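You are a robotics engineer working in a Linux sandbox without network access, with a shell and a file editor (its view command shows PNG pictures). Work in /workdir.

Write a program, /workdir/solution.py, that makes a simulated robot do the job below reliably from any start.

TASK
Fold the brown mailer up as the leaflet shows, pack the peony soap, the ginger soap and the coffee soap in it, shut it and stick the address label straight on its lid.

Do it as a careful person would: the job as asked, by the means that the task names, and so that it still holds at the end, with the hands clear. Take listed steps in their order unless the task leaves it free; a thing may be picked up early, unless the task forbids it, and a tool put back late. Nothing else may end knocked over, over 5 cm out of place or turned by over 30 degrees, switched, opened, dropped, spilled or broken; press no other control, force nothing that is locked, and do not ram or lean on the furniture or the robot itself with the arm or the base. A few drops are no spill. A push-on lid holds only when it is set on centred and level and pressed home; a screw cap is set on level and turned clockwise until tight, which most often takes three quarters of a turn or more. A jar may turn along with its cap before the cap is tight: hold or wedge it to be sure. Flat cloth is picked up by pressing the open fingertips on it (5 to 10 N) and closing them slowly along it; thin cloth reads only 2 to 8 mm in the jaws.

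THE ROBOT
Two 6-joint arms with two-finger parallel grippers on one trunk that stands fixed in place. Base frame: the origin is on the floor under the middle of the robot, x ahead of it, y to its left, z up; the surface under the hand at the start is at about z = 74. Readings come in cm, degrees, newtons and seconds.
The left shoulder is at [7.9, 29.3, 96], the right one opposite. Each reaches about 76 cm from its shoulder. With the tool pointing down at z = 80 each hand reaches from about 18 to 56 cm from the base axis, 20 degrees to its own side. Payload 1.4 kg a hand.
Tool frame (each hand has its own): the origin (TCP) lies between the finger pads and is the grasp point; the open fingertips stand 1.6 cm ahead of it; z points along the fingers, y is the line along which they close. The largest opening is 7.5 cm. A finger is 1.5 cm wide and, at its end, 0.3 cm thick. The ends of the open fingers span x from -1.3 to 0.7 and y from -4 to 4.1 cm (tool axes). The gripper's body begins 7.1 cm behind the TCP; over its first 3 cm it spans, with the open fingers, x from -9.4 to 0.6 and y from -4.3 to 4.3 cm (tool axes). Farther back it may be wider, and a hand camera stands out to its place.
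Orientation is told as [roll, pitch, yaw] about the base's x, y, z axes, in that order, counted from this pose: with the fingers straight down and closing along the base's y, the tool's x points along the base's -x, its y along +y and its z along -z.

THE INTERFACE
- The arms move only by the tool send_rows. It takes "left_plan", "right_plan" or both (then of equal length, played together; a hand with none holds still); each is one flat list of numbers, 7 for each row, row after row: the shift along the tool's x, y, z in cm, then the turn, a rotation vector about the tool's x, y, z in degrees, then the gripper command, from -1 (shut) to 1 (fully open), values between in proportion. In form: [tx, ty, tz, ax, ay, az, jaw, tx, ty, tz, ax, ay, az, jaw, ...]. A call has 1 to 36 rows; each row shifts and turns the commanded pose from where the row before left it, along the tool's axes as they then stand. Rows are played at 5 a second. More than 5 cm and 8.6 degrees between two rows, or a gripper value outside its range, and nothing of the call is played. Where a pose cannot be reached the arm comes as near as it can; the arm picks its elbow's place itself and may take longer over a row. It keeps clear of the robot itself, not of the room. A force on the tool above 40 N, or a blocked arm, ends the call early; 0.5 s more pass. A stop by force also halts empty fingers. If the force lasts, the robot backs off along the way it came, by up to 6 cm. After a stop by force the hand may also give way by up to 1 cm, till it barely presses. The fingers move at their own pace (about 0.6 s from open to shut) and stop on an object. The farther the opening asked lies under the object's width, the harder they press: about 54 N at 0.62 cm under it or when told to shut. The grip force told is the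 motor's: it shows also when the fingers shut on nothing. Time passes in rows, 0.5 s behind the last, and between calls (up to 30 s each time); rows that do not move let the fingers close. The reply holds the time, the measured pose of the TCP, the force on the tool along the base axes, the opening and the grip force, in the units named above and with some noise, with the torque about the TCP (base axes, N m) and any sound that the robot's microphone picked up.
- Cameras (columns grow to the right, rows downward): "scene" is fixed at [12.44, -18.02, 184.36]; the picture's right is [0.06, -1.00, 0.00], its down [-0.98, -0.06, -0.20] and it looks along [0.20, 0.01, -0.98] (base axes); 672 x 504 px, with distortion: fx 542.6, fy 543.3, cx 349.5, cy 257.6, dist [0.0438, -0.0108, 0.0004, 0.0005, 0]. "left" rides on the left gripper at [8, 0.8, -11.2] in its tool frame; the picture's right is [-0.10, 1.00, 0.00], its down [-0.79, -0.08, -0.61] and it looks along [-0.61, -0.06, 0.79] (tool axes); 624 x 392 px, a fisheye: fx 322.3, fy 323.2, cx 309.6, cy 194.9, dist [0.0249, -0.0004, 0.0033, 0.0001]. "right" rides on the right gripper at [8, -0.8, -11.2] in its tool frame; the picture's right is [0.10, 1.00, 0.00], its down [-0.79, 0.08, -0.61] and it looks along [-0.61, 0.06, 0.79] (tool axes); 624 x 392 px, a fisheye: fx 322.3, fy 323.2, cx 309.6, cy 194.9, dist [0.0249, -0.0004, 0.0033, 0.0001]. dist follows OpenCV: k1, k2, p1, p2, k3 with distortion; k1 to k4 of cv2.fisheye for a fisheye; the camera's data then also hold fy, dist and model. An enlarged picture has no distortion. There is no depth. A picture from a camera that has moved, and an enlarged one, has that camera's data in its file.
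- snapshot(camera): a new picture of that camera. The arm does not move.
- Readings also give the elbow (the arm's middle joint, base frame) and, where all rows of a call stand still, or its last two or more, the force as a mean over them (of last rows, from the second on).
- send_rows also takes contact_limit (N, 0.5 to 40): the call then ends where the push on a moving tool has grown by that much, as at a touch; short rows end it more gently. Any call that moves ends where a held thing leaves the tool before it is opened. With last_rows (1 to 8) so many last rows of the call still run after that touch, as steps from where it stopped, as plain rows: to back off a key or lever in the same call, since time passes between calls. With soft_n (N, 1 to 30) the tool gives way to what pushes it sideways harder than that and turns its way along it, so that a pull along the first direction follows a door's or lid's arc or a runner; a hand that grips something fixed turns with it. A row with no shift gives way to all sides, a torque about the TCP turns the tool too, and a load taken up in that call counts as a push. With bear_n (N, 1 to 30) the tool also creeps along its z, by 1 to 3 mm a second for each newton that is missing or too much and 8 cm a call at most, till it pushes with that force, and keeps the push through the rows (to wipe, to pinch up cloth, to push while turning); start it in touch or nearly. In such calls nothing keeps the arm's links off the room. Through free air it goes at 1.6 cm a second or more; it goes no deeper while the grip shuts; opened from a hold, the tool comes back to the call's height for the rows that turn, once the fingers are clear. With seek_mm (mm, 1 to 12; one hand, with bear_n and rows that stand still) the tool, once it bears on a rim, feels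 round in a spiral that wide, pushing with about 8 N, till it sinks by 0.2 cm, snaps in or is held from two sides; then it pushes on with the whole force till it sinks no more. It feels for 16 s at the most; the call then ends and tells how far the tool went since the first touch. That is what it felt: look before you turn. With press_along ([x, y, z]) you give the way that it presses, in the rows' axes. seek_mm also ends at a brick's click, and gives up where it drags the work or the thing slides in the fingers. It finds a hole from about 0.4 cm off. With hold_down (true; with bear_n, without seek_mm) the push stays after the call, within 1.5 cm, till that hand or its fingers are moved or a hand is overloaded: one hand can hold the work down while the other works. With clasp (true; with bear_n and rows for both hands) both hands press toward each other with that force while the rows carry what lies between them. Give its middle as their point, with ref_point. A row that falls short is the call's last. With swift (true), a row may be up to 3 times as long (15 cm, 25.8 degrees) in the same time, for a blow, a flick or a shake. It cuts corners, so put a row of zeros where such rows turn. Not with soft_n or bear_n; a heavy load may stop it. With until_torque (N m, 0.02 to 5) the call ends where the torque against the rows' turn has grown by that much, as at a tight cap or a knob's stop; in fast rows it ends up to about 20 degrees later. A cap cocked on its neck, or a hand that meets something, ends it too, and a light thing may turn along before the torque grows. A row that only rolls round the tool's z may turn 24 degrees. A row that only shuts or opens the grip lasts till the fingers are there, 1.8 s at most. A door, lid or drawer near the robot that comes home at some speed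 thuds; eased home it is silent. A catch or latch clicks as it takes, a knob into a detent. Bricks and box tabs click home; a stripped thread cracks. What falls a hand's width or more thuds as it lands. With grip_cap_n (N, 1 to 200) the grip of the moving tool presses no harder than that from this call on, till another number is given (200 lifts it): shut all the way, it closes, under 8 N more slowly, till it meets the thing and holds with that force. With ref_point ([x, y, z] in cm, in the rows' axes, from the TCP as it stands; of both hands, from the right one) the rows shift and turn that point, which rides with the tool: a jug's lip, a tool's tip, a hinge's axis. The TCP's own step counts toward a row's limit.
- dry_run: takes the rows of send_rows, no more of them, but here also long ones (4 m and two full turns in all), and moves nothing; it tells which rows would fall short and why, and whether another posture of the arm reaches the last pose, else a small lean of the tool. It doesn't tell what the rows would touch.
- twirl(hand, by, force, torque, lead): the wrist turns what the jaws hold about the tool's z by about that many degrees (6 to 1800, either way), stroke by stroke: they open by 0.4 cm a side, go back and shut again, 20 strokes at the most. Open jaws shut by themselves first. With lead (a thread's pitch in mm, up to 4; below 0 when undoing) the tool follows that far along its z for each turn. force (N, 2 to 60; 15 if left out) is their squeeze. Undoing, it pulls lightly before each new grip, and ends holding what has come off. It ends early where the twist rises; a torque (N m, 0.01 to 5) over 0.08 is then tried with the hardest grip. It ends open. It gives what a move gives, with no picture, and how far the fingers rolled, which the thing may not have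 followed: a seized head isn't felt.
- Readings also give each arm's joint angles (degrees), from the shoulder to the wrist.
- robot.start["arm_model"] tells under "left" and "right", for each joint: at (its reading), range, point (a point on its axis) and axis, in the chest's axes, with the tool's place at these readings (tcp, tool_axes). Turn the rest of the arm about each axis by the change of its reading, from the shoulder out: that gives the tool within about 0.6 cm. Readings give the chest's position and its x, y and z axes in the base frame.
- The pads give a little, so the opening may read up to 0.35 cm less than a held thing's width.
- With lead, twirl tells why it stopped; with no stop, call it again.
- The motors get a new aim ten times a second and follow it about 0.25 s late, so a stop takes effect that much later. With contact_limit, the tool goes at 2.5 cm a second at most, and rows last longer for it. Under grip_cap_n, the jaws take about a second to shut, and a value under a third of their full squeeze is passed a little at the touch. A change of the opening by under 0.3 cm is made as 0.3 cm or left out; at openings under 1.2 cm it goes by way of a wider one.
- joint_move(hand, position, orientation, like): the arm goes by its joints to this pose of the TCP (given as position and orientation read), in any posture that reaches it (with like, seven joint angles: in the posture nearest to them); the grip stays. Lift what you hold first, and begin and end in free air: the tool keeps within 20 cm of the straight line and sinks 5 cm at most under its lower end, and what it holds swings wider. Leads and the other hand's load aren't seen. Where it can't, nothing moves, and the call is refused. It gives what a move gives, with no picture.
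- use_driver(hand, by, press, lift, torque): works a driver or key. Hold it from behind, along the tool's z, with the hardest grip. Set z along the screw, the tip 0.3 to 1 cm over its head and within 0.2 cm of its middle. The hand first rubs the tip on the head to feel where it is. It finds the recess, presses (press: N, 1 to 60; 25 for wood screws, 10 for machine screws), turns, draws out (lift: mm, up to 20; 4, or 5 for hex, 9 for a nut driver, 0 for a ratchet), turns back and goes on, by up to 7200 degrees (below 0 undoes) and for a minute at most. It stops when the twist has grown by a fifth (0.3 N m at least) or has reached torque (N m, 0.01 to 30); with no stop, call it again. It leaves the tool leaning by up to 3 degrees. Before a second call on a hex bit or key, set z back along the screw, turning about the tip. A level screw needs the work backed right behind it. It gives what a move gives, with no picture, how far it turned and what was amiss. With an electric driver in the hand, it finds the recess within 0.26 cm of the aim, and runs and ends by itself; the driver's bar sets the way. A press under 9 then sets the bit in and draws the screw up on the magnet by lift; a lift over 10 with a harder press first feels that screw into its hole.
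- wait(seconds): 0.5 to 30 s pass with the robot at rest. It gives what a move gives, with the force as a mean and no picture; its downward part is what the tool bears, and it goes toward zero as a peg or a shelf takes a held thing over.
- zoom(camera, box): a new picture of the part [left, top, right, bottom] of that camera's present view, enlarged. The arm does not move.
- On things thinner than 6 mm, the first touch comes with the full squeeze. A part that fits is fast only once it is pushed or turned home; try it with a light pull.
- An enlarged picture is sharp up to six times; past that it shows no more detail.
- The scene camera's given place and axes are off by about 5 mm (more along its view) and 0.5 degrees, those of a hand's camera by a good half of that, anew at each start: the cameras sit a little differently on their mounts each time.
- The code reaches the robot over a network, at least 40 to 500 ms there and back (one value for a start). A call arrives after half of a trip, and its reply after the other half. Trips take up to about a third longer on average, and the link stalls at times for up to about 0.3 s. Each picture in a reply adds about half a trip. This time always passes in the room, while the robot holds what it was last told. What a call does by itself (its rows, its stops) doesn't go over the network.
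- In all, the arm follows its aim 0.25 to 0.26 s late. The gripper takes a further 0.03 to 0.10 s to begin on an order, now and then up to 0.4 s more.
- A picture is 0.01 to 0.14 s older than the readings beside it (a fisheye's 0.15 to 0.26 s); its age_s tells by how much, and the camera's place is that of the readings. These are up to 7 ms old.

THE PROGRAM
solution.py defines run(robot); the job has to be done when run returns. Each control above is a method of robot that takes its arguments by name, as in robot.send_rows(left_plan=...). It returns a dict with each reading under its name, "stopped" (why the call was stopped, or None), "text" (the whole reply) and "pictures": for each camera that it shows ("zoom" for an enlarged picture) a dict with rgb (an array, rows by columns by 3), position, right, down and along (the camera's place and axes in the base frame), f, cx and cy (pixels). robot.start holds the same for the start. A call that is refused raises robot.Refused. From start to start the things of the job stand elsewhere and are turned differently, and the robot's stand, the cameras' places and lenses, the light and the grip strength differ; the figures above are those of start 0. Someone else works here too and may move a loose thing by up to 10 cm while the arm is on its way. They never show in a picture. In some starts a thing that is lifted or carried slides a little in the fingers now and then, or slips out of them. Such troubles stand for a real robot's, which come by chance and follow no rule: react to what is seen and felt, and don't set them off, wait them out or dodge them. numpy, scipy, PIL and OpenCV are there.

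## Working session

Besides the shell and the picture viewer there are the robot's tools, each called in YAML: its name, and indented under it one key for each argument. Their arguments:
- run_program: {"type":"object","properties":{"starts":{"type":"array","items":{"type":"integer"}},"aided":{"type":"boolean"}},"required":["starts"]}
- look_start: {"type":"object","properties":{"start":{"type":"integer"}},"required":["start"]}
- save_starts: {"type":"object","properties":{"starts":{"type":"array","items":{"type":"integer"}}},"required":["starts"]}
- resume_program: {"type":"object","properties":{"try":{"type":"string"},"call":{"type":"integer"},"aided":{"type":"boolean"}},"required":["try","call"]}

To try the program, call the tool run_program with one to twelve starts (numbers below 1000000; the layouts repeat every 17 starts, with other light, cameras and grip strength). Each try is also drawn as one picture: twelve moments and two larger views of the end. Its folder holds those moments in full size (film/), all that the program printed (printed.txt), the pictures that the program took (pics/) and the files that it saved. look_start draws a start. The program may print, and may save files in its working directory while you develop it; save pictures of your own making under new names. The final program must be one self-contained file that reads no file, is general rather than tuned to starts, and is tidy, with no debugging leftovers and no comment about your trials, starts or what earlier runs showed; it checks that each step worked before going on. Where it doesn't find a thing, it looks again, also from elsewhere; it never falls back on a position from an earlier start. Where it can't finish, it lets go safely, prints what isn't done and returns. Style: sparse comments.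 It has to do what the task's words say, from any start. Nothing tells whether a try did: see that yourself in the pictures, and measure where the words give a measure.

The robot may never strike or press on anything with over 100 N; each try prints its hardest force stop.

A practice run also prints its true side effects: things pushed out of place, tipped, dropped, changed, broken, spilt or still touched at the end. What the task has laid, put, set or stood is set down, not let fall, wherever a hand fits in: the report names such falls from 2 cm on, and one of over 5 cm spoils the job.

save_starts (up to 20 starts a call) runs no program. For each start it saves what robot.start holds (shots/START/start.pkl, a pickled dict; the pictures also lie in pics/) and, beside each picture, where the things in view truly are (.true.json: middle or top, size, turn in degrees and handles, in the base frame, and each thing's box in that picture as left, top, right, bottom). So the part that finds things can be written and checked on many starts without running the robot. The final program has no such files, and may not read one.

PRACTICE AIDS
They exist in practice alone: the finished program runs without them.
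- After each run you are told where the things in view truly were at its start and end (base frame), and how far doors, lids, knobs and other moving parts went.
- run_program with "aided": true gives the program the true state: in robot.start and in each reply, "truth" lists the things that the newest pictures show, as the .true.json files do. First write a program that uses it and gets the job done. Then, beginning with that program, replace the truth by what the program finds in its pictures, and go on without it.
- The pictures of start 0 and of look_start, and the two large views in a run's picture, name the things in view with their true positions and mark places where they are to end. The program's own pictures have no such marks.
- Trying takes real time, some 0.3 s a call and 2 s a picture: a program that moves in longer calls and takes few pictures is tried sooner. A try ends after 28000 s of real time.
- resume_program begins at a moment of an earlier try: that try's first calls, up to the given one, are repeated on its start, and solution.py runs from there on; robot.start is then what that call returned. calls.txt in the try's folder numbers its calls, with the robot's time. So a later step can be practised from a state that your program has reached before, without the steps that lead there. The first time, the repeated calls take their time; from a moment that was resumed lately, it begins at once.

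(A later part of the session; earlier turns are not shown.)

View /workdir/runs/099_start67/film.png

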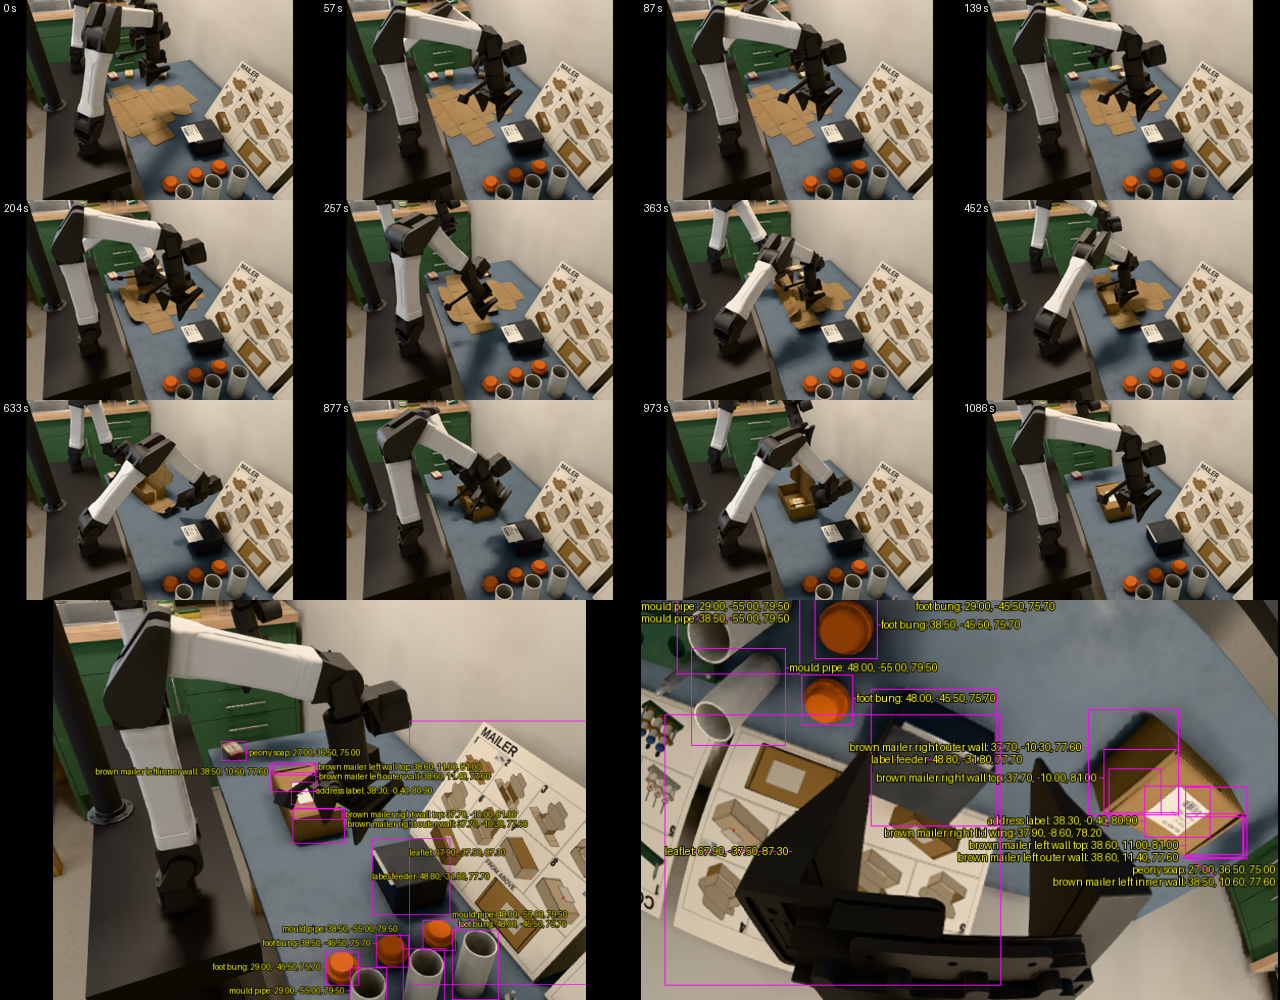

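```bash
cd /workdir && cat src/j_soap.py
```

```text
SLOTS = {"peony": 5.0, "ginger": 0.0, "coffee": -5.0}
PACKING = [(0, 30), (0.8, 36), (-1.2, 22), (-1.8, 17), (1.5, 42)]
MOVING = [(0, 15), (0, 28), (0, 4), (0, 41), (0, -8), (-2.4, 48)]
SKEWS = [(0, 0)] + [(a * roll, b * yaw) for roll, yaw in ((10, 14), (13, 22)) for a in (1, -1) for b in (1, -1)]
GATE = vec(-1, 28, 9)
INTO_BOX = touch((-2, 2, 11), tilted(0, 26, 0), OPEN)
WATCH = lifted(OVERSEE, 5 * EY)
TUCKED = 60


def on_soap(grasp, opening=6.8, up=0.0, back=0.0):
    """The step that has a soap's width between the fingers, in the soap's own frame."""
    offset, lean, turn, roll, yaw = grasp
    R = rot(EZ, turn + yaw) @ rot(EX, roll) @ tilted(0, lean, 0)
    return backed(touch((offset * cos(turn), 0, max(0.75, 0.4 + 3.4 * sin(abs(roll))) + up), R, opening), back)


def soap_keys(grasp):
    return [("left", step) for step in (on_soap(grasp), on_soap(grasp, 6.8, 2.5, 4), on_soap(grasp, 5, 8))]


def off_box(job, grasp, where, boxes):
    """How far hand and forearm stay from the open box in a grasp, for many spots of the soap or for many of the box."""
    back, least = np.linalg.inv(on_table(*boxes.T)), 9
    for hand, step in soap_keys(grasp):
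        limb = job.arms[hand].kin.limb(on_table(*where.T) @ step.T)
        for points, radius in ((laid_at(where, apply(step.T, hand_points(hand, step.opening))), 0), (limb, 5)):
            local = points @ np.swapaxes(back[:, :3, :3], 1, 2) + back[:, None, :3, 3]
            least = np.minimum(least, np.min([block.distance(local).min(axis=1) for block in (WALLS, LID)], axis=0) - radius)
    return least


def soap_ease(job, kind, grasp, where, box):
    """How much there is to spare in taking or leaving a soap at each of some spots, with the open box at a place or None."""
    ease = job.ease(soap_keys(grasp), where, [soap_block(spot) for other, spot in job.soaps.items() if other != kind])
    if box is not None:
        live = ease > -15
        ease[live] = np.minimum(ease[live], 5 * off_box(job, grasp, where[live], spot_of(box)[None]))
    return ease


def soap_access(job, kind, boxes):
    """How much there is to spare in taking a soap where it lies, for each of many spots of the open box."""
    spot = job.soaps[kind][None]
    free = {grasp: soap_ease(job, kind, grasp, spot, None)[0] for grasp in packing_grasps()}
    if max(free.values()) < 4:
        free.update(best_grasp(job, kind, moving_grasps(hold), None) for hold in MOVING)
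    best = sorted(free, key=free.get)[-4:]
    return np.max([np.minimum(free[grasp], 5 * off_box(job, grasp, spot, boxes)) for grasp in best], axis=0)


def standing_box(job):
    return job.place if job.locked else None


def best_grasp(job, kind, grasps, box):
    """The plainest of some grasps that goes well for a soap where it lies, and how well. Those that missed count less."""
    eases = [soap_ease(job, kind, grasp, job.soaps[kind][None], box)[0] - 0.3 * abs(grasp[3])
             - 3 * job.misses.count((kind, grasp)) for grasp in grasps]
    return grasps[np.argmax(eases)], max(eases)


def packing_grasps():
    return [(offset, lean, turn, 0, 0) for offset, lean in PACKING for turn in (0, 180)]


def moving_grasps(hold):
    return [(*hold, turn, *skew) for skew in SKEWS for turn in (0, 180)]


def round_the_lid(step):
    """The way between the gate beside the box and a step over the table, for a hand that must pass the upright lid."""
    high = lifted(step, EZ * max(0, 10.5 - step.T[2, 3]))
    return [lifted(high, EY * max(0, GATE[1] - high.T[1, 3])), high]


def go_left(job, step):
    """Takes the left hand to a step given in the base frame."""
    goal = job.local("left", step)
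    if job.locked:
        here = Step(job.at("left"), OPEN)
        near = norm(here.T[:2, 3] - goal.T[:2, 3]) < 6 and gap(here.T, goal.T)[1] < 30
        job.move({"left": ([] if near else round_the_lid(here)[::-1] + round_the_lid(goal)) + [goal]}, rest=3)
    else:
        job.travel({"left": goal}, 7.5)


def search_soap(job, kind):
    """Looks for a soap all over the table. Returns whether it was found."""
    job.soaps.pop(kind, None)
    job.rest("right")
    for step in SURVEY[1:] + SURVEY[:1]:
        go_left(job, lifted(step, EY * max(0, 28 - job.local("left", step).T[1, 3]) * bool(job.locked)))
        sight_soaps(job, [job.picture("left")], [other for other in SOAPS if other not in job.packed])
        if kind in job.soaps:
            return True
    return False


def watch_box(job, moved=(0.3, 1)):
    """Looks at the box with the right hand. Returns False where it lay somewhere else than expected."""
    job.travel({"right": WATCH})
    job.track.may_have_moved(*moved)
    return job.look("right")


def take_soap(job, kind, grasp):
    """Picks a soap up. Returns False if it is to be tried anew."""
    spot = job.soaps[kind]
    go_left(job, on_soap(grasp, OPEN, 2.5, 5).placed(on_table(*spot)))
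    view = job.picture("left")
    found = find_soaps(view, view.without(job.place, job.angles), spots_round(spot, 13.2, 1.2, 90, 15))
    if kind not in found:
        job.misses.append((kind, grasp))
        if not search_soap(job, kind):
            raise Failed(f"the {kind} soap was not found")
        return False
    change = found[kind][1] - spot
    change[2] = wrap(change[2], 180)
    job.soaps[kind] = spot = spot + change
    S(job, f'{kind} {grasp} {change} {found[kind][0]:.2f}', [])
    if norm(change[:2]) > 2.5 or abs(change[2]) > 15:
        return False
    frame = on_table(*spot)
    job.arms.move({"left": on_soap(grasp, up=2.2)}, frame, speed=10, rest=1)
    job.arms.settle("left")
    job.arms.move({"left": [on_soap(grasp, up=z) for z in (1.4, 0.8, 0.4, 0.15, 0)]}, frame, rest=1)
    job.arms.grip({"left": 0}, grip_cap_n=30)
    S(job, 'soap', ['left'])
    if holds_soap(job):
        return True
    job.misses.append((kind, grasp))
    job.arms.move({"left": [on_soap(grasp, OPEN)] * 3 + [on_soap(grasp, OPEN, 6)]}, frame, speed=10, grip_cap_n=200)
    if job.locked:
        watch_box(job, (1, 4))
    return False


def holds_soap(job):
    return 3.9 < job.arms["left"].width < 5.9


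def footprint(shape):
    return np.vstack([edge_points(shape), edge_points(shape, -3)[::2]])


def storage(job, kind, grasp, busy, interim):
    """The best spot to lay a soap at, and how good it is: away from busy points and, unless interim, easy to pack from."""
    room = job.room
    where = spots((room.front + 4, 75 if interim else 66, 2), (14, room.left - 3, 2), (-60, 60, 15)) + (0, 0, grasp[2])
    rim = laid_at(where, np.vstack([*border(SOAP, 0, 1), EZ]))
    taken = np.vstack([busy, apply(job.place, footprint(job.angles))])
    spare = np.min([spatial.KDTree(taken[:, :2]).query(rim[..., :2])[0].min(axis=1) - 1, room.inset(rim).min(axis=1) + 0.5,
                    room.clearance(rim, [soap_block(spot) for other, spot in job.soaps.items() if other != kind])], axis=0)
    where, spare = where[spare >= min(0.3, spare.max())], spare[spare >= min(0.3, spare.max())]
    score = np.minimum(5 * spare, soap_ease(job, kind, grasp, where, standing_box(job)))
    if not interim:
        score = np.minimum(score, np.max([soap_ease(job, kind, g, where, job.packing) for g in packing_grasps()], axis=0))
    best = np.argmax(score - 0.06 * norm(where[:, :2] - job.soaps[kind][:2]) - 0.02 * np.abs(wrap(where[:, 2], 180)))
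    return where[best], score[best]


def aside(job, kind, choices, enough=2.5):
    """A grasp and a spot for laying a soap aside, by the first choice of storage that is good enough, or None."""
    options = [best_grasp(job, kind, moving_grasps(hold), standing_box(job)) for hold in MOVING]
    options.sort(key=lambda option: -option[1])
    least = np.clip(options[0][1], 1 if job.locked else -8, 6)
    for choice, grasp in itertools.product(choices, [grasp for grasp, ease in options if ease >= least]):
        spot, score = storage(job, kind, grasp, *choice)
        if score > enough:
            return grasp, spot


def move_soap(job, kind, choices, enough=2.5):
    """Lays a soap aside. Returns whether there is a place for it."""
    found = aside(job, kind, choices, enough)
    if not found:
        return False
    grasp, spot = found
    job.rest("right")
    if not take_soap(job, kind, grasp):
        return True
    up = 8.5 if max(job.angles.values()) > 8 else 3
    job.arms.move({"left": [on_soap(grasp, 0, up).placed(on_table(*s)) for s in (job.soaps[kind], spot)]}, speed=14, rest=1)
    job.arms.move({"left": [on_soap(grasp, 0, z) for z in (1.2, 0.6, 0.2, -0.1, -0.3)]}, on_table(*spot), speed=9, rest=1)
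    kept = holds_soap(job)
    S(job, f'laid {spot}', ['left'])
    job.arms.move({"left": [on_soap(grasp)] * 3 + [on_soap(grasp, up=6)]}, on_table(*spot), speed=12, grip_cap_n=200)
    job.soaps[kind] = spot
    job.shifts.append(kind)
    if not kept and not search_soap(job, kind):
        raise Failed(f"the {kind} soap slipped and was not found")
    return True


def give_way(job, kind, busy):
    """Moves another soap off a place where this one can be laid. Returns whether that helps."""
    for other in [other for other in job.soaps if other != kind and job.shifts.count(other) < 3]:
        lying = job.soaps.pop(other)
        found = aside(job, kind, [(busy, True)])
        job.soaps[other] = lying
        if found:
            needed = laid_at(found[1], np.vstack([*border(SOAP, 0, 1), apply(on_soap(found[0]).T, hand_points("left", 6.8))]))
            if move_soap(job, other, [(np.vstack([busy, needed[needed[:, 2] < TABLE + SOAP[2] + 1]]), True)]):
                return True
    return False


def busy_points(job, tasks, places, route):
    """Low points of the mailer and the hands in the work to come."""
    points = [laid_at(route, edge_points(job.angles)[::2]).reshape(-1, 3)]
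    if job.locked:
        points.append(laid_at(route, apply(astride_side(2, 3).T, hand_points("left", 3))).reshape(-1, 3))
    for task, spot in zip(tasks, places):
        points.append(laid_at(spot, footprint(task.shape)))
        for hand, step in task.keys(task.way(job, spot)):
            points.append(laid_at(spot, apply(step.mirrored(SIDE[hand]).T, hand_points(hand, step.opening))))
    points = np.vstack(points)
    return points[points[:, 2] < TABLE + SOAP[2] + 1]


def make_room(job, tasks):
    """Moves soaps and the mailer till the first of the tasks can be done."""
    stuck = set()
    for _ in range(20):
        places, moving = plan(job, tasks, stuck)
        route = route_to(job, places[0]) if moving else places[:1]
        now, ahead = (busy_points(job, tasks[:n], places, route) for n in (1, len(tasks)))
        flat = max(job.angles.values()) < 8
        job.packing = on_table(*next((spot for spot, task in zip(places, tasks) if task.soap), places[0]))
        S(job, f'plan {np.unique(places, axis=0).round(1).tolist() if moving else ""} {stuck or ""}', [])
        for kind in sorted(job.soaps.keys() - stuck, key=lambda kind: -job.soaps[kind][0]):
            near, later = (soap_block(job.soaps[kind]).distance(busy).min(initial=9) for busy in (now, ahead))
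            due = flat or tasks[0].soap == kind and not moving
            awkward = due and best_grasp(job, kind, packing_grasps(), job.packing)[1] < (2 if kind in job.shifts else 4)
            if near < 1.0:
                choices = [(ahead, False), (now, False), (now, True)]
                if job.shifts.count(kind) >= 5 or not (move_soap(job, kind, choices) or give_way(job, kind, now)):
                    stuck.add(kind)
                break
            if job.shifts.count(kind) < (2 if flat else 5) and (awkward or flat and later < 0.5):
                if move_soap(job, kind, [(ahead, False)], 6 if flat and later >= 0.5 else 2.5):
                    break
        else:
            if not moving:
                return
            (clasp_box if job.angles["lid"] > TUCKED else carry_box if job.locked else slide_blank)(job, route)
    raise Failed("no room could be made for the work")


def slot_filled(job, view, kind):
    """Whether a picture shows a soap's paper band, paler than the card, at its place in the box."""
    rgb = cv2.GaussianBlur(view.camera.rgb.astype(np.float32), (0, 0), 1.5) + 15
    band = spots((-0.7, 2.3, 0.3), (-1.8, 1.8, 0.3), (2.3, 2.3, 1)) + SLOTS[kind] * EY
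    wall = spots((HALF_X, HALF_X, 1), (-8, 8, 1), (3, 6, 1))
    band, wall = (view.values(np.log(rgb[..., 0] / rgb[..., 2]), apply(job.place, points)) for points in (band, wall))
    return np.mean(band < np.nanmedian(wall) - 0.25) > 0.3


def in_slot(kind, grasp, opening=0.0, up=0.0, aside=0.0):
    """The step that has a soap at its place in the box; the outer ones go in tilted, to keep the finger off the wall."""
    y = SLOTS[kind]
    tilt = 10 * np.sign(y)
    frame = pose((0.8, y - aside * (y <= 0), CARD + SOAP[1] / 2 * sin(abs(tilt)) + up), rot(EX, tilt))
    return on_soap((*grasp[:2], 0, 0, 0), opening).placed(frame)


def set_in(job, kind, grasp):
    """Lowers the held soap beside its neighbour and closes the gap."""
    for aside in (0.8, 1.5):
        job.move({"left": [in_slot(kind, grasp, 0, up, aside) for up in (5, 2.6)]}, speed=8, rest=1)
        job.arms.settle("left")
        way = ((1.6, aside), (0.9, aside), (0.5, aside), (0.3, 0.3), (0, 0), (-0.3, 0))
        job.move({"left": [in_slot(kind, grasp, 0, *point) for point in way]}, speed=5, rest=1)
        S(job, 'slot', ['left'])
        if job.at("left")[2, 3] < in_slot(kind, grasp, up=0.6).T[2, 3] or not holds_soap(job):
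            break


BOX = {"front": 90, "back": 90}
BOX.update({hand + part: 90 for hand in HANDS for part in (" outer", " top", " inner", " front ear", " back ear")})


class Pack(Task):
    shape, tries = BOX, 7

    def __init__(self, kind):
        self.soap, self.trouble = kind, f"the {kind} soap is not packed"

    def keys(self, way):
        return [("left", in_slot(self.soap, grasp, 5.3, up)) for grasp in PACKING[:3] for up in (0, 8)]

    def done(self, job):
        return self.soap in job.packed

    def attempt(self, job, way):
        kind = self.soap
        if not watch_box(job):
            return
        grasps = [g for g in packing_grasps() if job.margin("left", [in_slot(kind, g, 0, up) for up in (0, 8)]) > 3]
        grasp = best_grasp(job, kind, grasps or packing_grasps(), job.place)[0]
        if not take_soap(job, kind, grasp):
            return
        over = in_slot(kind, grasp, 0, 8.1, 0.8)
        gate = lifted(in_slot("ginger", grasp), GATE - EZ)
        job.move({"left": round_the_lid(Step(job.at("left"), 0))[::-1] + [gate, over]}, speed=16, rest=2)
        watch_box(job)
        if holds_soap(job):
            set_in(job, kind, grasp)
        kept = holds_soap(job)
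        free = lifted(job.step("left"), -0.25 * (SLOTS[kind] <= 0) * EY, 5.3)
        job.move({"left": [free] * 3 + [lifted(free, 2.2 * EZ), lifted(over, EZ, 5.3)]}, speed=10, grip_cap_n=200)
        job.travel({"left": INTO_BOX})
        job.look("left")
        S(job, f'filled {slot_filled(job, job.views[0], kind)}', [])
        if slot_filled(job, job.views[0], kind) or not search_soap(job, kind) and kept:
            job.packed.append(kind)
            job.soaps.pop(kind, None)
        elif kind not in job.soaps:
            raise Failed(f"the {kind} soap slipped and was not found")


def beside_row(side, y, lean):
    """The step with the shut fingers in the gap between the row of soaps and a side wall."""
    return touch((0.8, side * y, 1.3), rot(EX, 22 * side) @ tilted(0, lean, 0), 0)


class CloseRow(Task):
    """Nudges the outer soaps inward, so that the lid's wings will pass them."""

    shape, trouble, ways = BOX, "the soaps are not in a row", [30, 25, 35]

    def keys(self, lean):
        return [("left", backed(beside_row(side, 9.2, lean), by)) for side in (-1, 1) for by in (0, 4)]

    def done(self, job):
        return job.in_row

    def attempt(self, job, lean):
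        job.travel({"left": INTO_BOX, "right": WATCH})
        if not job.look(*HANDS):
            return
        for side in (-1, 1):
            wide, close = beside_row(side, 9.2, lean), beside_row(side, 7.75, lean)
            job.move({"left": [lifted(backed(wide, 4), 2 * EZ), backed(wide, 2.2)]}, speed=12, rest=1)
            job.arms.settle("left")
            job.move({"left": [backed(wide, 1), wide]}, speed=4, rest=1)
            S(job, 'beside', ['left'])
            job.move({"left": [close, close]}, speed=3, rest=1)
            S(job, 'nudged', ['left'])
            job.move({"left": [wide.toward(close, 0.5), backed(close, 5)]}, speed=8)
        job.move({"left": Step(INTO_BOX.T, 0)})
        job.in_row = True
```

```bash
cd /workdir && cat src/f_find.py src/h_job.py src/y_main.py
```

```text
SOAP = vec(7.6, 4.6, 2.0)
LABEL, LABEL_Z = vec(6.0, 9.0), 7.6


def shares(view, image, where, *groups):
    """For each spot and each group of a thing's points, the sum of an image's values there over the group's size."""
    cuts = np.cumsum([len(group) for group in groups])[:-1]
    out = []
    for part in np.array_split(where, len(where) // 2000 + 1):
        values = np.nan_to_num(view.values(image, laid_at(part, np.vstack(groups))))
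        out.append([v.mean(axis=1) for v in np.split(values, cuts, axis=1)])
    return np.hstack(out)


def border(size, offset, z, count=5):
    """Points along the four sides of a rectangle, offset outward."""
    a, b, n = sides_of(box_corners((-1, 1), (-1, 1), (0,))[[0, 1, 3, 2], :2] * size[:2] / 2)
    points = a[:, None] + (b - a)[:, None] * (np.arange(count)[:, None] + 0.5) / count + offset * n[:, None]
    return np.dstack([points, np.full((4, count), z)])


def mailer_scores(views, place, angles, where):
    """How well the pictures show card inside the mailer's outline and none outside, for each spot."""
    frames = np.array(list(fold(angles).values()))
    inner, outer = edge_points(angles, -1.3), edge_points(angles, 1.5)
    score = 0
    for view in views:
        eye = apply(inv(place), view.camera.T[:3, 3])
        rim = np.flatnonzero(np.isinf(hits(frames, eye, outer).min(axis=1)))[::3]
        if len(rim):
            card = signed(np.minimum(view.warm - 0.09, 0.45 - view.warm) / 0.08)
            inside, outside = shares(view, card, where, inner[rim], outer[rim])
            score = score + (inside - outside) / 2
    return score


def find_mailer(views, angles):
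    """Where the mailer lies, and how well the pictures bear that out."""
    where = spots((24, 62, 2.5), (-20, 32, 2.5), (-180, 174, 6))
    for far, step, turn in ((2, 1, 6), (1, 0.5, 2), (0, 1, 0)):
        scores = mailer_scores(views, on_table(40, 0, 0), angles, where)
        where = spots_round(where[np.argmax(scores)], far, step, turn, 2 * step)
    return where[0], scores.max()


def fit_soap(view, image, spot):
    """Refines a soap's spot by its silhouette, whose size tells how far off it is. Returns the spot, its height and the fit."""
    corners, height = box_corners(*[(-x / 2, x / 2) for x in SOAP[:2]], (0, SOAP[2])), 0.0
    for far, turn in ((1.5, 15), (1.0, 8), (0.6, 6), (0.24, 2.4)):
        eye = apply(inv(on_table(*spot)), view.camera.T[:3, 3]) - height * EZ
        shadow = eye + (corners - eye) * eye[2] / (eye[2] - corners[:, 2:])
        a, b, n = sides_of(cv2.convexHull(np.float32(shadow[:, :2]))[:, 0])
        rim = [(p + s * unit(q - p), m) for p, q, m in zip(a, b, n) for s in np.arange(0.3, norm(q - p), 0.6)]
        points, normals = np.pad(np.swapaxes(rim, 0, 1), ((0, 0), (0, 0), (0, 1)))
        groups = [np.vstack([points + s * x * normals for x in (0.15, 0.3, 0.3 + far / 2)]) for s in (-1, 1)]
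        options = []
        for rise in (-far / 2, 0, far / 2):
            where = spots_round(spot + rot(EZ, spot[2]) @ eye * (1, 1, 0) * rise / eye[2], far, far / 3, turn, turn / 3)
            inside, outside = shares(view, image, where, *[group + (height + rise) * EZ for group in groups])
            fits = (inside - outside) / 2 - 0.02 * (height + rise) ** 2
            options.append((where[np.argmax(fits)], height + rise, fits.max()))
        spot, height, fit = max(options, key=lambda option: option[2])
    return spot, height, fit


def soap_kind(view, spot, height):
    """Tells the soaps apart by the colour of their ends against that of the paper band."""
    ends, band = (laid_at(spot, box_corners(x, (-1.6, -0.8, 0, 0.8, 1.6), (SOAP[2] + height,)))
                  for x in ((-3.3, -2.8, 2.8, 3.3), (-1.4, -0.7, 0, 0.7, 1.4)))
    channels = np.moveaxis(view.camera.rgb + 10.0, -1, 0)
    ends, band = (np.array([view.values(channel, points) for channel in channels]) for points in (ends, band))
    if min(np.isfinite(ends[0]).sum(), np.isfinite(band[0]).sum()) < 8:
        return None
    red, green, blue = np.log(np.nanmedian(ends, axis=1) / np.nanpercentile(band, 70, axis=1))
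    if red < -0.42:
        return "coffee" if blue < red - 0.15 else None
    if blue < green - 0.18:
        return "ginger"
    return "peony" if green < min(red, blue) - 0.03 and green < -0.08 else None


def find_soaps(view, image, where):
    """For each soap that a picture shows at one of the given spots: how well it fits, and its spot."""
    top = box_corners((-3.1, -1.6, 0, 1.6, 3.1), (-1.6, 0, 1.6), (SOAP[2],))
    inside, *sides = shares(view, image, where, top, *border(SOAP, 1.8, SOAP[2] / 2))
    scores, found = np.minimum(inside, 0.3 * inside - 0.7 * np.mean(sides, axis=0)), {}
    for _ in range(9):
        if scores.max() < 0.4:
            break
        guess = where[np.argmax(scores)]
        spot, height, fit = fit_soap(view, image, guess)
        alike = np.abs(wrap(where[:, 2] - guess[2], 180)) < (99 if fit > 0.6 else 25)
        scores[alike & (norm(where[:, :2] - guess[:2]) < 4)] = 0
        kind = soap_kind(view, spot, height)
        if kind and fit > found.get(kind, (0.45,))[0]:
            found[kind] = fit, spot
    return found


def find_label(view, where):
    """The likeliest spot of the label, white with the dark feeder behind it, and how well it fits."""
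    white, dark = signed((view.glare + 0.25) / 0.7), signed(np.minimum(-view.glare / 0.4, (0.13 - view.warm) / 0.08))
    behind = box_corners((5, 7, 9), (-3.5, 0, 3.5), (LABEL_Z,))
    inside, outside = border(LABEL, -0.7, LABEL_Z, 7), border(LABEL, 1.0, LABEL_Z)
    for step in (0.5, 0.25, 0.1):
        parts = shares(view, white, where, *inside, *outside)
        scores = np.sort(parts[:4] - parts[4:], axis=0)[:3].mean(axis=0) / 2
        scores = np.minimum(scores, 0.2 + shares(view, dark, where, behind)[0])
        best = where[np.argmax(scores)]
        where = spots_round(best, 2 * step, step, 16 * step, 8 * step)
    return best, scores.max()


def fit_label(view, T, spread):
    """Refines the label's pose by its white outline. Returns the pose and the share of it that was found."""
    a, b, n = sides_of(box_corners((-1, 1), (-1, 1), (0,))[[0, 1, 3, 2], :2] * LABEL / 2)
    points = np.column_stack([np.concatenate([a + s * (b - a) for s in np.linspace(0.06, 0.94, 16)]), np.zeros(64)])
    along, outward = (np.column_stack([np.tile(v, (16, 1)), np.zeros(64)]) for v in (unit(b - a), n))
    y, white = np.zeros(6), cv2.GaussianBlur(np.float32(view.camera.rgb.min(axis=2)), (0, 0), 0.8) + 13

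    def pixels(y, offset=0):
        return view.camera.project(apply(nudged(T, y), points + offset))

    for reach in (22, 14, 8, 4, 3):
        uv = pixels(y)
        normal = unit(pixels(y, 0.05 * along) - uv)[:, ::-1] * (1, -1)
        normal *= np.sign(dot(normal, pixels(y, 0.05 * outward) - uv))[:, None]
        offsets = np.arange(-reach - 8, reach + 8.1, 0.5)
        light = view.along(white, uv, normal, offsets)
        beyond = ndimage.maximum_filter1d(light, 12, axis=1)[:, 25:-7]
        step = (light[:, 13:-19] - np.maximum(light[:, 19:-13], beyond)) / np.percentile(light, 90)
        d = offsets[16:-16][np.argmax(step + 0.5 * (light[:, 13:-19] - light[:, 19:-13]) / np.percentile(light, 90), axis=1)]
        free = view.camera.inside(uv, 4) & (view.along(view.hidden, uv, normal, offsets[::8]).max(axis=1) == 0)
        seen = free & (step.max(axis=1) > 0.12)
        found = uv + d[:, None] * normal

        def misfit(y):
            return np.r_[dot(pixels(y) - found, normal)[seen], y / spread]

        fit = optimize.least_squares(misfit, y, loss="cauchy", f_scale=max(1.0, reach / 5))
        y = fit.x
    return nudged(T, y), np.sum(np.abs(fit.fun[:-6]) < 1.2) / len(points)


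def facing(along, closing):
    """Tool axes for fingers that point along one direction and close along another."""
    z = unit(along)
    y = unit(closing - z * dot(z, np.asarray(closing, float)))
    return np.column_stack([np.cross(y, z), y, z])


def tilted(yaw=0.0, lean=0.0, toward=0.0):
    """Tool axes: fingers down, turned by yaw, then leant so that they point toward a compass direction."""
    return rot(rot(EZ, toward) @ -EY, lean) @ rot(EZ, yaw) @ TOOL_DOWN


def tip_of(T, opening, finger):
    """Where a fingertip (1 or -1 along the tool's y, 0 for the middle) is."""
    return apply(T, (0.3, finger * (opening / 2 + 0.12) if finger else 0, 1.6))


def touch(place, R, opening=None, finger=0, force=(0, 0, 0), torque=(0, 0, 0)):
    """The step that puts a fingertip at a place."""
    tip = tip_of(np.eye(4), opening, finger)
    return Step(pose(np.asarray(place, float) - R @ tip, R), opening, force, tip, torque)


def lifted(step, by, opening=None):
    return Step(shifted(step.T, by), step.opening if opening is None else opening)


def backed(step, by, opening=None):
    return lifted(step, -by * step.T[:3, 2], opening)


def both(path):
    return dict.fromkeys(HANDS, path)


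def sweep(start, end, step=10):
    return np.linspace(start, end, int(np.ceil(abs(end - start) / step)) + 1)


def own(hand, name):
    """A panel's name, given its name in the mirror image that the hand's steps are written in."""
    return re.sub("left|right", lambda m: hand if m.group() == "left" else OTHER[hand], name)


def off_trunk(hand, step, where):
    """How far a hand stays ahead of the robot's trunk, for each of many spots of the step's frame."""
    parts = hand_parts(hand, 0)
    whole, palm = (laid_at(where, apply(step.T, points))[..., 0].min(axis=1) for points in (np.vstack(parts), parts[4]))
    return np.minimum(whole - 14, palm - 18.4)


PARK = touch((2, 16, 13), tilted(-80, 22, -85), OPEN)
OVERSEE = touch((-3, 17, 12), tilted(-30, 27, -40), OPEN)
REST = touch((33, 34, 95), tilted(-20, 10, 0), OPEN)
SURVEY = [touch((32, 19, 97), tilted(-30, 10, 0), OPEN), touch((42, 30, 94), tilted(-85, 26, 0), OPEN),
          touch((42, 35, 95), tilted(0, 14, 0), OPEN), touch((40, 45, 93), tilted(-70, 28, 35), OPEN),
          touch((47, 25, 96), tilted(-40, 30, 0), OPEN), touch((30, 38, 95), tilted(-50, 8, 0), OPEN)]
SOAP_SPOTS = spots((18, 76, 1.2), (-14, 56, 1.2), (0, 165, 15))
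LABEL_SPOTS = spots((22, 64, 1.5), (-54, -8, 1.5), (-60, 60, 10))
SOAPS = ("peony", "ginger", "coffee")
EASY = 14.0


class Job:
    """What is known of the things on the table, and the means to look and move in the mailer's frame.

    Steps in that frame are written for the left hand and mirrored for the right.
    """

    def __init__(self, robot):
        self.robot = robot
        self.arms = Arms(robot)
        self.track = Tracker(self.arms)
        self.room = self.label = self.packing = None
        self.soaps, self.locked, self.packed, self.shifts, self.misses = {}, [], [], [], []
        self.calibrated = self.in_row = self.labelled = False

    @property
    def place(self):
        return self.track.place

    @property
    def angles(self):
        return self.track.angles

    def picture(self, hand):
        return View(hand, self.robot.snapshot(camera=hand)["pictures"][hand], self.arms)

    def glance(self, *hands, moved=(0.5, 2), shapes=()):
        """Refines the estimate of a mailer that a hand holds."""
        self.track.may_have_moved(*moved)
        self.track.fit([self.picture(hand) for hand in hands], shapes)

    def look(self, *hands, shapes=()):
        """Brings the mailer's estimate up to date. Returns False where it lay somewhere else than expected."""
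        self.views = [self.picture(hand) for hand in hands]
        spot = spot_of(self.place)
        where = spots_round(spot, 12, 1.5, 24, 4)
        scores = mailer_scores(self.views, self.place, self.angles, where)
        near = scores[np.all(np.abs(where - spot) < (2, 2, 5), axis=1)].max()
        if scores.max() < 0.1:
            raise Lost
        stayed = near > 0.65 * scores.max() or scores.max() < 0.2
        where = spots_round(where[np.argmax(scores)], 1.5, 0.5, 4, 1)
        outlined = on_table(*where[np.argmax(mailer_scores(self.views, self.place, self.angles, where))])
        if stayed:
            trials = [(self.place, (0, 0), (), 0), (outlined, (1, 3), (), 0.15), (self.place, (0.3, 1), hands, 0.19)]
        else:
            trials = [(outlined, (1, 3), (), 0), (outlined, (1, 3), hands, 0.15)]
        self.track.fit_best(self.views, shapes, trials)
        S(self, 'seek %.2f %.2f' % (near, scores.max()), [])
        return stayed

    def measure(self, hand, name, angles):
        self.look(hand, shapes=[{name: a} for a in angles])
        return self.angles[name]

    def move(self, paths, **options):
        paths = {h: [step.mirrored(SIDE[h]) for step in as_steps(p)] for h, p in paths.items()}
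        return self.arms.move(paths, self.place, **options)

    def local(self, hand, step):
        """A step in the base frame as it is written in the mailer's."""
        return step.placed(inv(self.place)).mirrored(SIDE[hand])

    def at(self, hand):
        return self.local(hand, Step(self.arms[hand].at)).T

    def step(self, hand):
        return self.local(hand, self.arms[hand].step)

    def travel(self, goals, height=9.5):
        """Moves hands over the mailer, with the fingertips at least this high on the way."""
        paths = {}
        for hand, goal in goals.items():
            if self.arms[hand].adrift:
                self.arms.anchor(hand)
            here = Step(self.at(hand), self.arms[hand].step.opening)
            if np.any(gap(self.step(hand).T, goal.T) > (0.3, 1)) or here.opening != goal.opening:
                paths[hand] = [lifted(s, EZ * max(0, height + 1.6 - s.T[2, 3])) for s in (here, goal)] + [goal]
        if paths:
            self.move(paths, rest=2)

    def rest(self, *hands):
        self.travel({h: self.local(h, REST.mirrored(SIDE[h])) for h in hands})

    def margin(self, hand, path):
        return min(self.arms[hand].margin(self.place @ step.mirrored(SIDE[hand]).T) for step in as_steps(path))

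    def reach(self, hand, steps):
        """How much steps in the base frame have to spare, as in ease, with nothing but the robot itself in the way."""
        return min(min(self.arms[hand].margin(step.T), 5 * off_trunk(hand, step, np.zeros((1, 3)))[0]) for step in steps)

    def ease(self, keys, where, blocks=(), apart=0):
        """How much hand poses have to spare, for each of many spots of their frame: in degrees of joint travel,
        with a centimetre of room counted as five degrees. Any two of them are to keep the forearms so far apart."""
        frames, least = on_table(*where.T), np.full(len(where), EASY)
        keys = [(hand, step.mirrored(SIDE[hand])) for hand, step in keys]
        for hand, step in keys:
            least = np.minimum(least, self.arms[hand].margin(frames @ step.T))
        for hand, step in keys:
            live = least > -15
            points = laid_at(where[live], apply(step.T, hand_points(hand, step.opening)))
            spare = 5 * np.minimum(self.room.clearance(points, blocks), off_trunk(hand, step, where[live]))
            for tip in (tip_of(step.T, step.opening, finger) for finger in (1, -1)):
                if tip[2] < 0.55:
                    inset = self.room.inset(laid_at(where[live], [tip])[:, 0])
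                    spare = np.minimum(spare, 5 * np.maximum(inset, -inset - 1.5))
            least[live] = np.minimum(least[live], spare)
        live = least > -15
        limbs = [[self.arms[h].kin.limb(frames[live] @ step.T) for hand, step in keys if hand == h and apart] for h in HANDS]
        for left, right in itertools.product(*limbs):
            gaps = norm(left[:, :, None] - right[:, None])
            nearest = np.minimum(gaps[:, :4].min(axis=(1, 2)), gaps[..., :4].min(axis=(1, 2)))
            least[live] = np.minimum(least[live], 5 * (nearest - apart))
        return least


def sight_soaps(job, views, kinds):
    """Notes where the wanted soaps lie, each from the picture that shows it best."""
    seen = [find_soaps(view, view.without(job.place, job.angles), SOAP_SPOTS) for view in views]
    for kind in kinds:
        fits = [found[kind] for found in seen if kind in found]
        if fits:
            job.soaps[kind] = max(fits, key=lambda fit: fit[0])[1]


def sight_label(view, where):
    """The label's pose on its feeder and how well it fits."""
    spot, score = find_label(view, where)
    T, share = fit_label(view, shifted(on_table(*spot), LABEL_Z * EZ), vec(2, 2, 0.5, 1.5, 1.5, 8))
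    return T, score * share


def survey(job):
    """Looks the table over till the blank, the soaps and the label are found."""
    job.arms.move({h: shifted(job.arms[h].goal, 2 * EZ) for h in HANDS})
    views, placed, labels = [], False, []
    for k, step in enumerate(SURVEY):
        job.arms.move({h: step.mirrored(SIDE[h]) for h in HANDS}, rest=3)
        views += [job.picture(h) for h in HANDS]
        if k < 2:
            continue
        if not placed:
            spot, score = find_mailer(views, {})
            if score < 0.4:
                continue
            placed, job.track.place = True, on_table(*spot)
            for hand in HANDS:
                job.track.fit_mount(hand, [view for view in views if view.source == hand])
            job.track.fit(views)
        fresh = views[2 * len(labels):]
        sight_soaps(job, fresh[::2], [kind for kind in SOAPS if kind not in job.soaps])
        labels += [sight_label(view, LABEL_SPOTS) for view in fresh[1::2]]
        job.label, fit = max(labels, key=lambda label: label[1])
        if len(job.soaps) == len(SOAPS) and fit > 0.33:
            job.room = Room(views, job.place, job.soaps.values(), job.label)
            return
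    raise Failed("the blank, the label or a soap was not found")


def calibrate(job):
    """Looks at the blank from close by in several postures, to learn the arms' errors."""
    for yaw, lean, *tip in ((-80, 15, 0, 17, 12), (-20, 10, -1, 14, 11), (-110, 30, 2, 13, 10), (-60, 20, 1, 16, 12)):
        job.travel(both(touch(tip, tilted(yaw, lean, -60), OPEN)))
        job.look(*HANDS)
    job.calibrated = True


def all_tasks():
    tasks = [pry_front()] + [pry(side) for side in HANDS for pry in (pry_back_ear, pry_side)] + [stand_front()]
    tasks += [TurnInFrontEar(side) for side in HANDS] + [stand_back_ear(side) for side in HANDS]
    return tasks + [FirstSide(), SecondSide()] + [Pack(kind) for kind in SOAPS] + [CloseRow(), TuckIn(), PressLid(), Label()]


def free_hands(job):
    """Sets down a soap that is held, lets go of everything and lifts the hands clear."""
    arms = job.arms
    for hand in HANDS:
        arms.anchor(hand)
    if arms["left"].step.opening == 0 and holds_soap(job):
        T = arms["left"].at
        arms.move({"left": shifted(T, (TABLE + 1.5 - T[2, 3]) * EZ)}, speed=5, contact_limit=10)
    loose = {h: Step(arms[h].at, min(OPEN, arms[h].width + 2)) for h in HANDS}
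    arms.move({h: [step] * 3 + [lifted(step, EZ * max(2, TABLE + 16 - step.T[2, 3]))] for h, step in loose.items()},
              speed=8, grip_cap_n=200)
    arms.move({h: Step(shifted(arms[h].goal, SIDE[h] * 6 * EY), OPEN) for h in HANDS})


def search_mailer(job):
    """Looks for the mailer from high up, from one place after another."""
    views = []
    for step in SURVEY[1:]:
        job.arms.move({h: lifted(step, 6 * EZ).mirrored(SIDE[h]) for h in HANDS}, rest=3)
        views += [job.picture(h) for h in HANDS]
        spot, score = find_mailer(views, job.angles)
        if score > 0.4 and abs(wrap(spot[2] - heading(job.place))) < 60:
            job.track.place = on_table(*spot)
            job.track.may_have_moved(1.5, 4)
            job.track.fit(views)
            return
    raise Failed("the mailer was not found")


def work(job, tasks):
    """Tries the first task that isn't done, till none is left."""
    while todo := [task for task in tasks if not task.done(job)]:
        task = todo[0]
        if task.tries == 0:
            raise Failed(task.trouble)
        task.tries -= 1
        try:
            make_room(job, todo)
            if not job.calibrated:
                calibrate(job)
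                ckpt(job, tasks, 'calibrated')
            way = task.way(job, spot_of(job.place))
            S(job, f'* {task.trouble} way {[w is way for w in task.ways].index(True)} ease {task.ease(job, spot_of(job.place)[None]).max():.0f} at {spot_of(job.place)}', [])
            task.tried += (way,)
            task.attempt(job, way)
        except (Lost, job.robot.Refused):
            S(job, '!! ' + __import__("traceback").format_exc(), [])
            free_hands(job)
            search_mailer(job)
        ckpt(job, tasks, task)


def report(job):
    undone = ["folding the mailer"] * (len(job.locked) < 2)
    undone += [f"packing the {kind} soap" for kind in SOAPS if kind not in job.packed]
    undone += ["shutting the lid"] * (not PressLid().done(job)) + ["sticking the label on"] * (not job.labelled)
    print(f"Not done: {', '.join(undone)}." if undone else "The mailer is folded, packed, shut and labelled.")


def run(robot):
    job = Job(robot)
    try:
        survey(job)
        work(job, all_tasks())
        job.rest(*HANDS)
    except (Failed, robot.Refused) as trouble:
        print(f"Stopped: {trouble}.")
        with contextlib.suppress(robot.Refused):
            free_hands(job)
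    report(job)
```

```bash
cd /workdir && cat off.py chk.py build.sh; cat exp/all.py | head -80
```

```text
import glob,pickle
for _f in sorted(glob.glob('/workdir/src/[a-y]_*.py'))+['/workdir/dev.py']: exec(compile(open(_f).read(),_f,'exec'))
class FakeRobot:
    def __init__(s,i): s.start=pickle.load(open(f'/workdir/shots/{i}/start.pkl','rb'))
import builtins,json
P=builtins.print
def job_at(run,n):
    ck=max([f for f in glob.glob(f'/workdir/runs/{run}/ck_*.pkl') if int(f.split('_')[-1][:-4])<=n],key=lambda f:int(f.split('_')[-1][:-4]))
    J=Job.__new__(Job);J.__dict__.update(load(ck)[0]);return J
def pic(run,name):
    d=json.load(open(f'/workdir/runs/{run}/pics/{name}.json'));d['rgb']=cv2.imread(f'/workdir/runs/{run}/pics/{name}.png')[...,::-1].copy();return d
import sys,glob
from PIL import Image,ImageDraw
runs=sorted(glob.glob(f'runs/{sys.argv[1]}_start*'),key=lambda r:int(r.split('start')[1]))
for out,k in (('/tmp/in.png',-11),('/tmp/end.png',-1)):
    M=Image.new('RGB',(4*420,330*((len(runs)+3)//4)))
    for j,r in enumerate(runs):
        f=sorted(glob.glob(r+'/pics/*.png'))[k]
        im=Image.open(f).convert('RGB').crop((100,0,520,330))
        ImageDraw.Draw(im).text((3,3),r[5:]+' '+f.split('/')[-1],fill=(255,255,0))
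        M.paste(im,((j%4)*420,(j//4)*330))
    M.save(out)
#!/bin/bash
# build.sh exp/file.py [resume checkpoint] : sources + dev helpers + experiment -> solution.py
cd /workdir; cat src/[a-y]_*.py dev.py exp/h.py $1 > solution.py; python3 -m py_compile solution.py
if [ -n "$2" ]; then echo $2 > resume.txt; else rm -f resume.txt; fi
import traceback
def run(robot):
    job,tasks,resumed=begin(robot)
    try:
        if not resumed:
            survey(job)
            print('found',spot_of(job.place),{k:v.round(1) for k,v in job.soaps.items()},spot_of(job.label),job.room.front,job.room.left)
            ckpt(job,tasks,'survey')
        work(job,tasks)
        job.rest(*HANDS)
        print('ALL DONE',show=True)
    except Exception:
        print(traceback.format_exc());print(traceback.format_exc().strip().split('\n')[-1],show=True)
    pickle.dump(LOG,open('log.pkl','wb'))
```

```bash
cd /workdir && awk '{print $1":"$2$4}' runs/099_start67/calls.txt | sed -n 255,400p | tr '\n' ' '; echo; ls runs/099_start67/pics/*.png | xargs -n1 basename | tail -48 | tr '\n' ' '; echo; cat mont.py; python3 mont.py /tmp/a.png 4 400 $(ls runs/099_start67/pics/*.png | tail -40 | head -24)
```

```text
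255:629.2snapshot 256:632.7send_rows 257:634.5send_rows 258:636.5send_rows 259:640.7send_rows 260:643.1send_rows 261:645.9send_rows 262:647.6send_rows 263:649.2send_rows 264:652.0send_rows 265:653.8send_rows 266:656.6send_rows 267:658.4send_rows 268:661.6send_rows 269:663.6send_rows 270:664.8send_rows 271:667.6send_rows 272:669.0send_rows 273:671.2send_rows 274:672.2joint_move 275:673.4send_rows 276:674.4joint_move 277:675.6send_rows 278:678.4send_rows 279:679.4joint_move 280:682.4send_rows 281:682.7snapshot 282:683.1snapshot 283:691.5send_rows 284:694.4send_rows 285:696.2send_rows 286:697.4send_rows 287:700.2send_rows 288:701.6send_rows 289:704.4send_rows 290:706.2send_rows 291:707.4send_rows 292:710.2send_rows 293:713.0send_rows 294:713.2snapshot 295:713.6snapshot 296:721.0send_rows 297:721.3snapshot 298:727.9send_rows 299:728.2snapshot 300:730.9send_rows 301:737.9send_rows 302:738.2snapshot 303:745.7send_rows 304:746.0snapshot 305:753.2send_rows 306:753.5snapshot 307:756.5send_rows 308:763.3send_rows 309:763.6snapshot 310:771.1send_rows 311:771.4snapshot 312:778.9send_rows 313:779.1snapshot 314:781.0send_rows 315:783.0send_rows 316:784.8send_rows 317:787.8send_rows 318:793.4send_rows 319:793.7snapshot 320:796.6send_rows 321:798.5send_rows 322:798.8snapshot 323:802.3snapshot 324:807.1send_rows 325:807.3snapshot 326:809.4send_rows 327:810.6send_rows 328:812.6send_rows 329:814.4send_rows 330:819.4send_rows 331:819.7snapshot 332:821.9send_rows 333:823.1send_rows 334:824.3send_rows 335:826.5send_rows 336:829.1send_rows 337:831.1send_rows 338:831.3snapshot 339:834.4snapshot 340:839.2send_rows 341:839.4snapshot 342:841.4send_rows 343:842.5send_rows 344:843.7send_rows 345:845.7send_rows 346:847.7send_rows 347:853.1send_rows 348:853.4snapshot 349:855.6send_rows 350:856.8send_rows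 351:858.0send_rows 352:860.2send_rows 353:862.8send_rows 354:865.1send_rows 355:865.4snapshot 356:867.1snapshot 357:867.5snapshot 358:870.6send_rows 359:871.8send_rows 360:873.0send_rows 361:874.8send_rows 362:876.5send_rows 363:878.3send_rows 364:881.1send_rows 365:882.3send_rows 366:883.5send_rows 367:885.3send_rows 368:887.0send_rows 369:888.8send_rows 370:890.2send_rows 371:893.5send_rows 372:893.8snapshot 373:894.2snapshot 374:898.6send_rows 375:900.6send_rows 376:901.8send_rows 377:903.6send_rows 378:904.8send_rows 379:905.9send_rows 380:913.1send_rows 381:915.2send_rows 382:918.0send_rows 383:919.6send_rows 384:924.4send_rows 385:926.2send_rows 386:928.7send_rows 387:929.8send_rows 388:936.9send_rows 389:938.9send_rows 390:944.5send_rows 391:946.1send_rows 392:951.0send_rows 393:954.8send_rows 394:957.1send_rows 395:959.2send_rows 396:960.4send_rows 397:961.6send_rows 398:962.8send_rows 399:967.4send_rows 400:971.2send_rows 
214_right.png 224_left.png 225_right.png 228_left.png 229_right.png 238_left.png 240_right.png 255_left.png 272_left.png 273_right.png 288_left.png 289_right.png 296_right.png 324_left.png 325_right.png 338_left.png 339_right.png 341_right.png 343_left.png 346_left.png 349_right.png 351_left.png 354_left.png 356_right.png 358_left.png 365_right.png 368_left.png 369_right.png 371_left.png 377_right.png 385_left.png 386_right.png 388_left.png 395_right.png 402_left.png 403_left.png 404_right.png 420_left.png 421_right.png 452_left.png 458_left.png 475_left.png 476_right.png 480_left.png 483_left.png 490_left.png 493_right.png 503_right.png 
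import sys,glob
from PIL import Image,ImageDraw
def mont(fs,out,cols=3,w=None):
    ims=[Image.open(f).convert('RGB') for f in fs]
    if w: ims=[i.resize((w,int(i.height*w/i.width)),Image.LANCZOS) for i in ims]
    W=max(i.width for i in ims);H=max(i.height for i in ims)
    M=Image.new('RGB',(W*min(cols,len(ims)),H*((len(ims)+cols-1)//cols)))
    for j,(i,f) in enumerate(zip(ims,fs)):
        ImageDraw.Draw(i).text((3,3),f.split('/')[-1],fill=(255,255,0))
        M.paste(i,((j%cols)*W,(j//cols)*H))
    M.save(out)
if __name__=='__main__':
    a=sys.argv[1:]
    mont(a[3:],a[0],int(a[1]),int(a[2]) or None)
```

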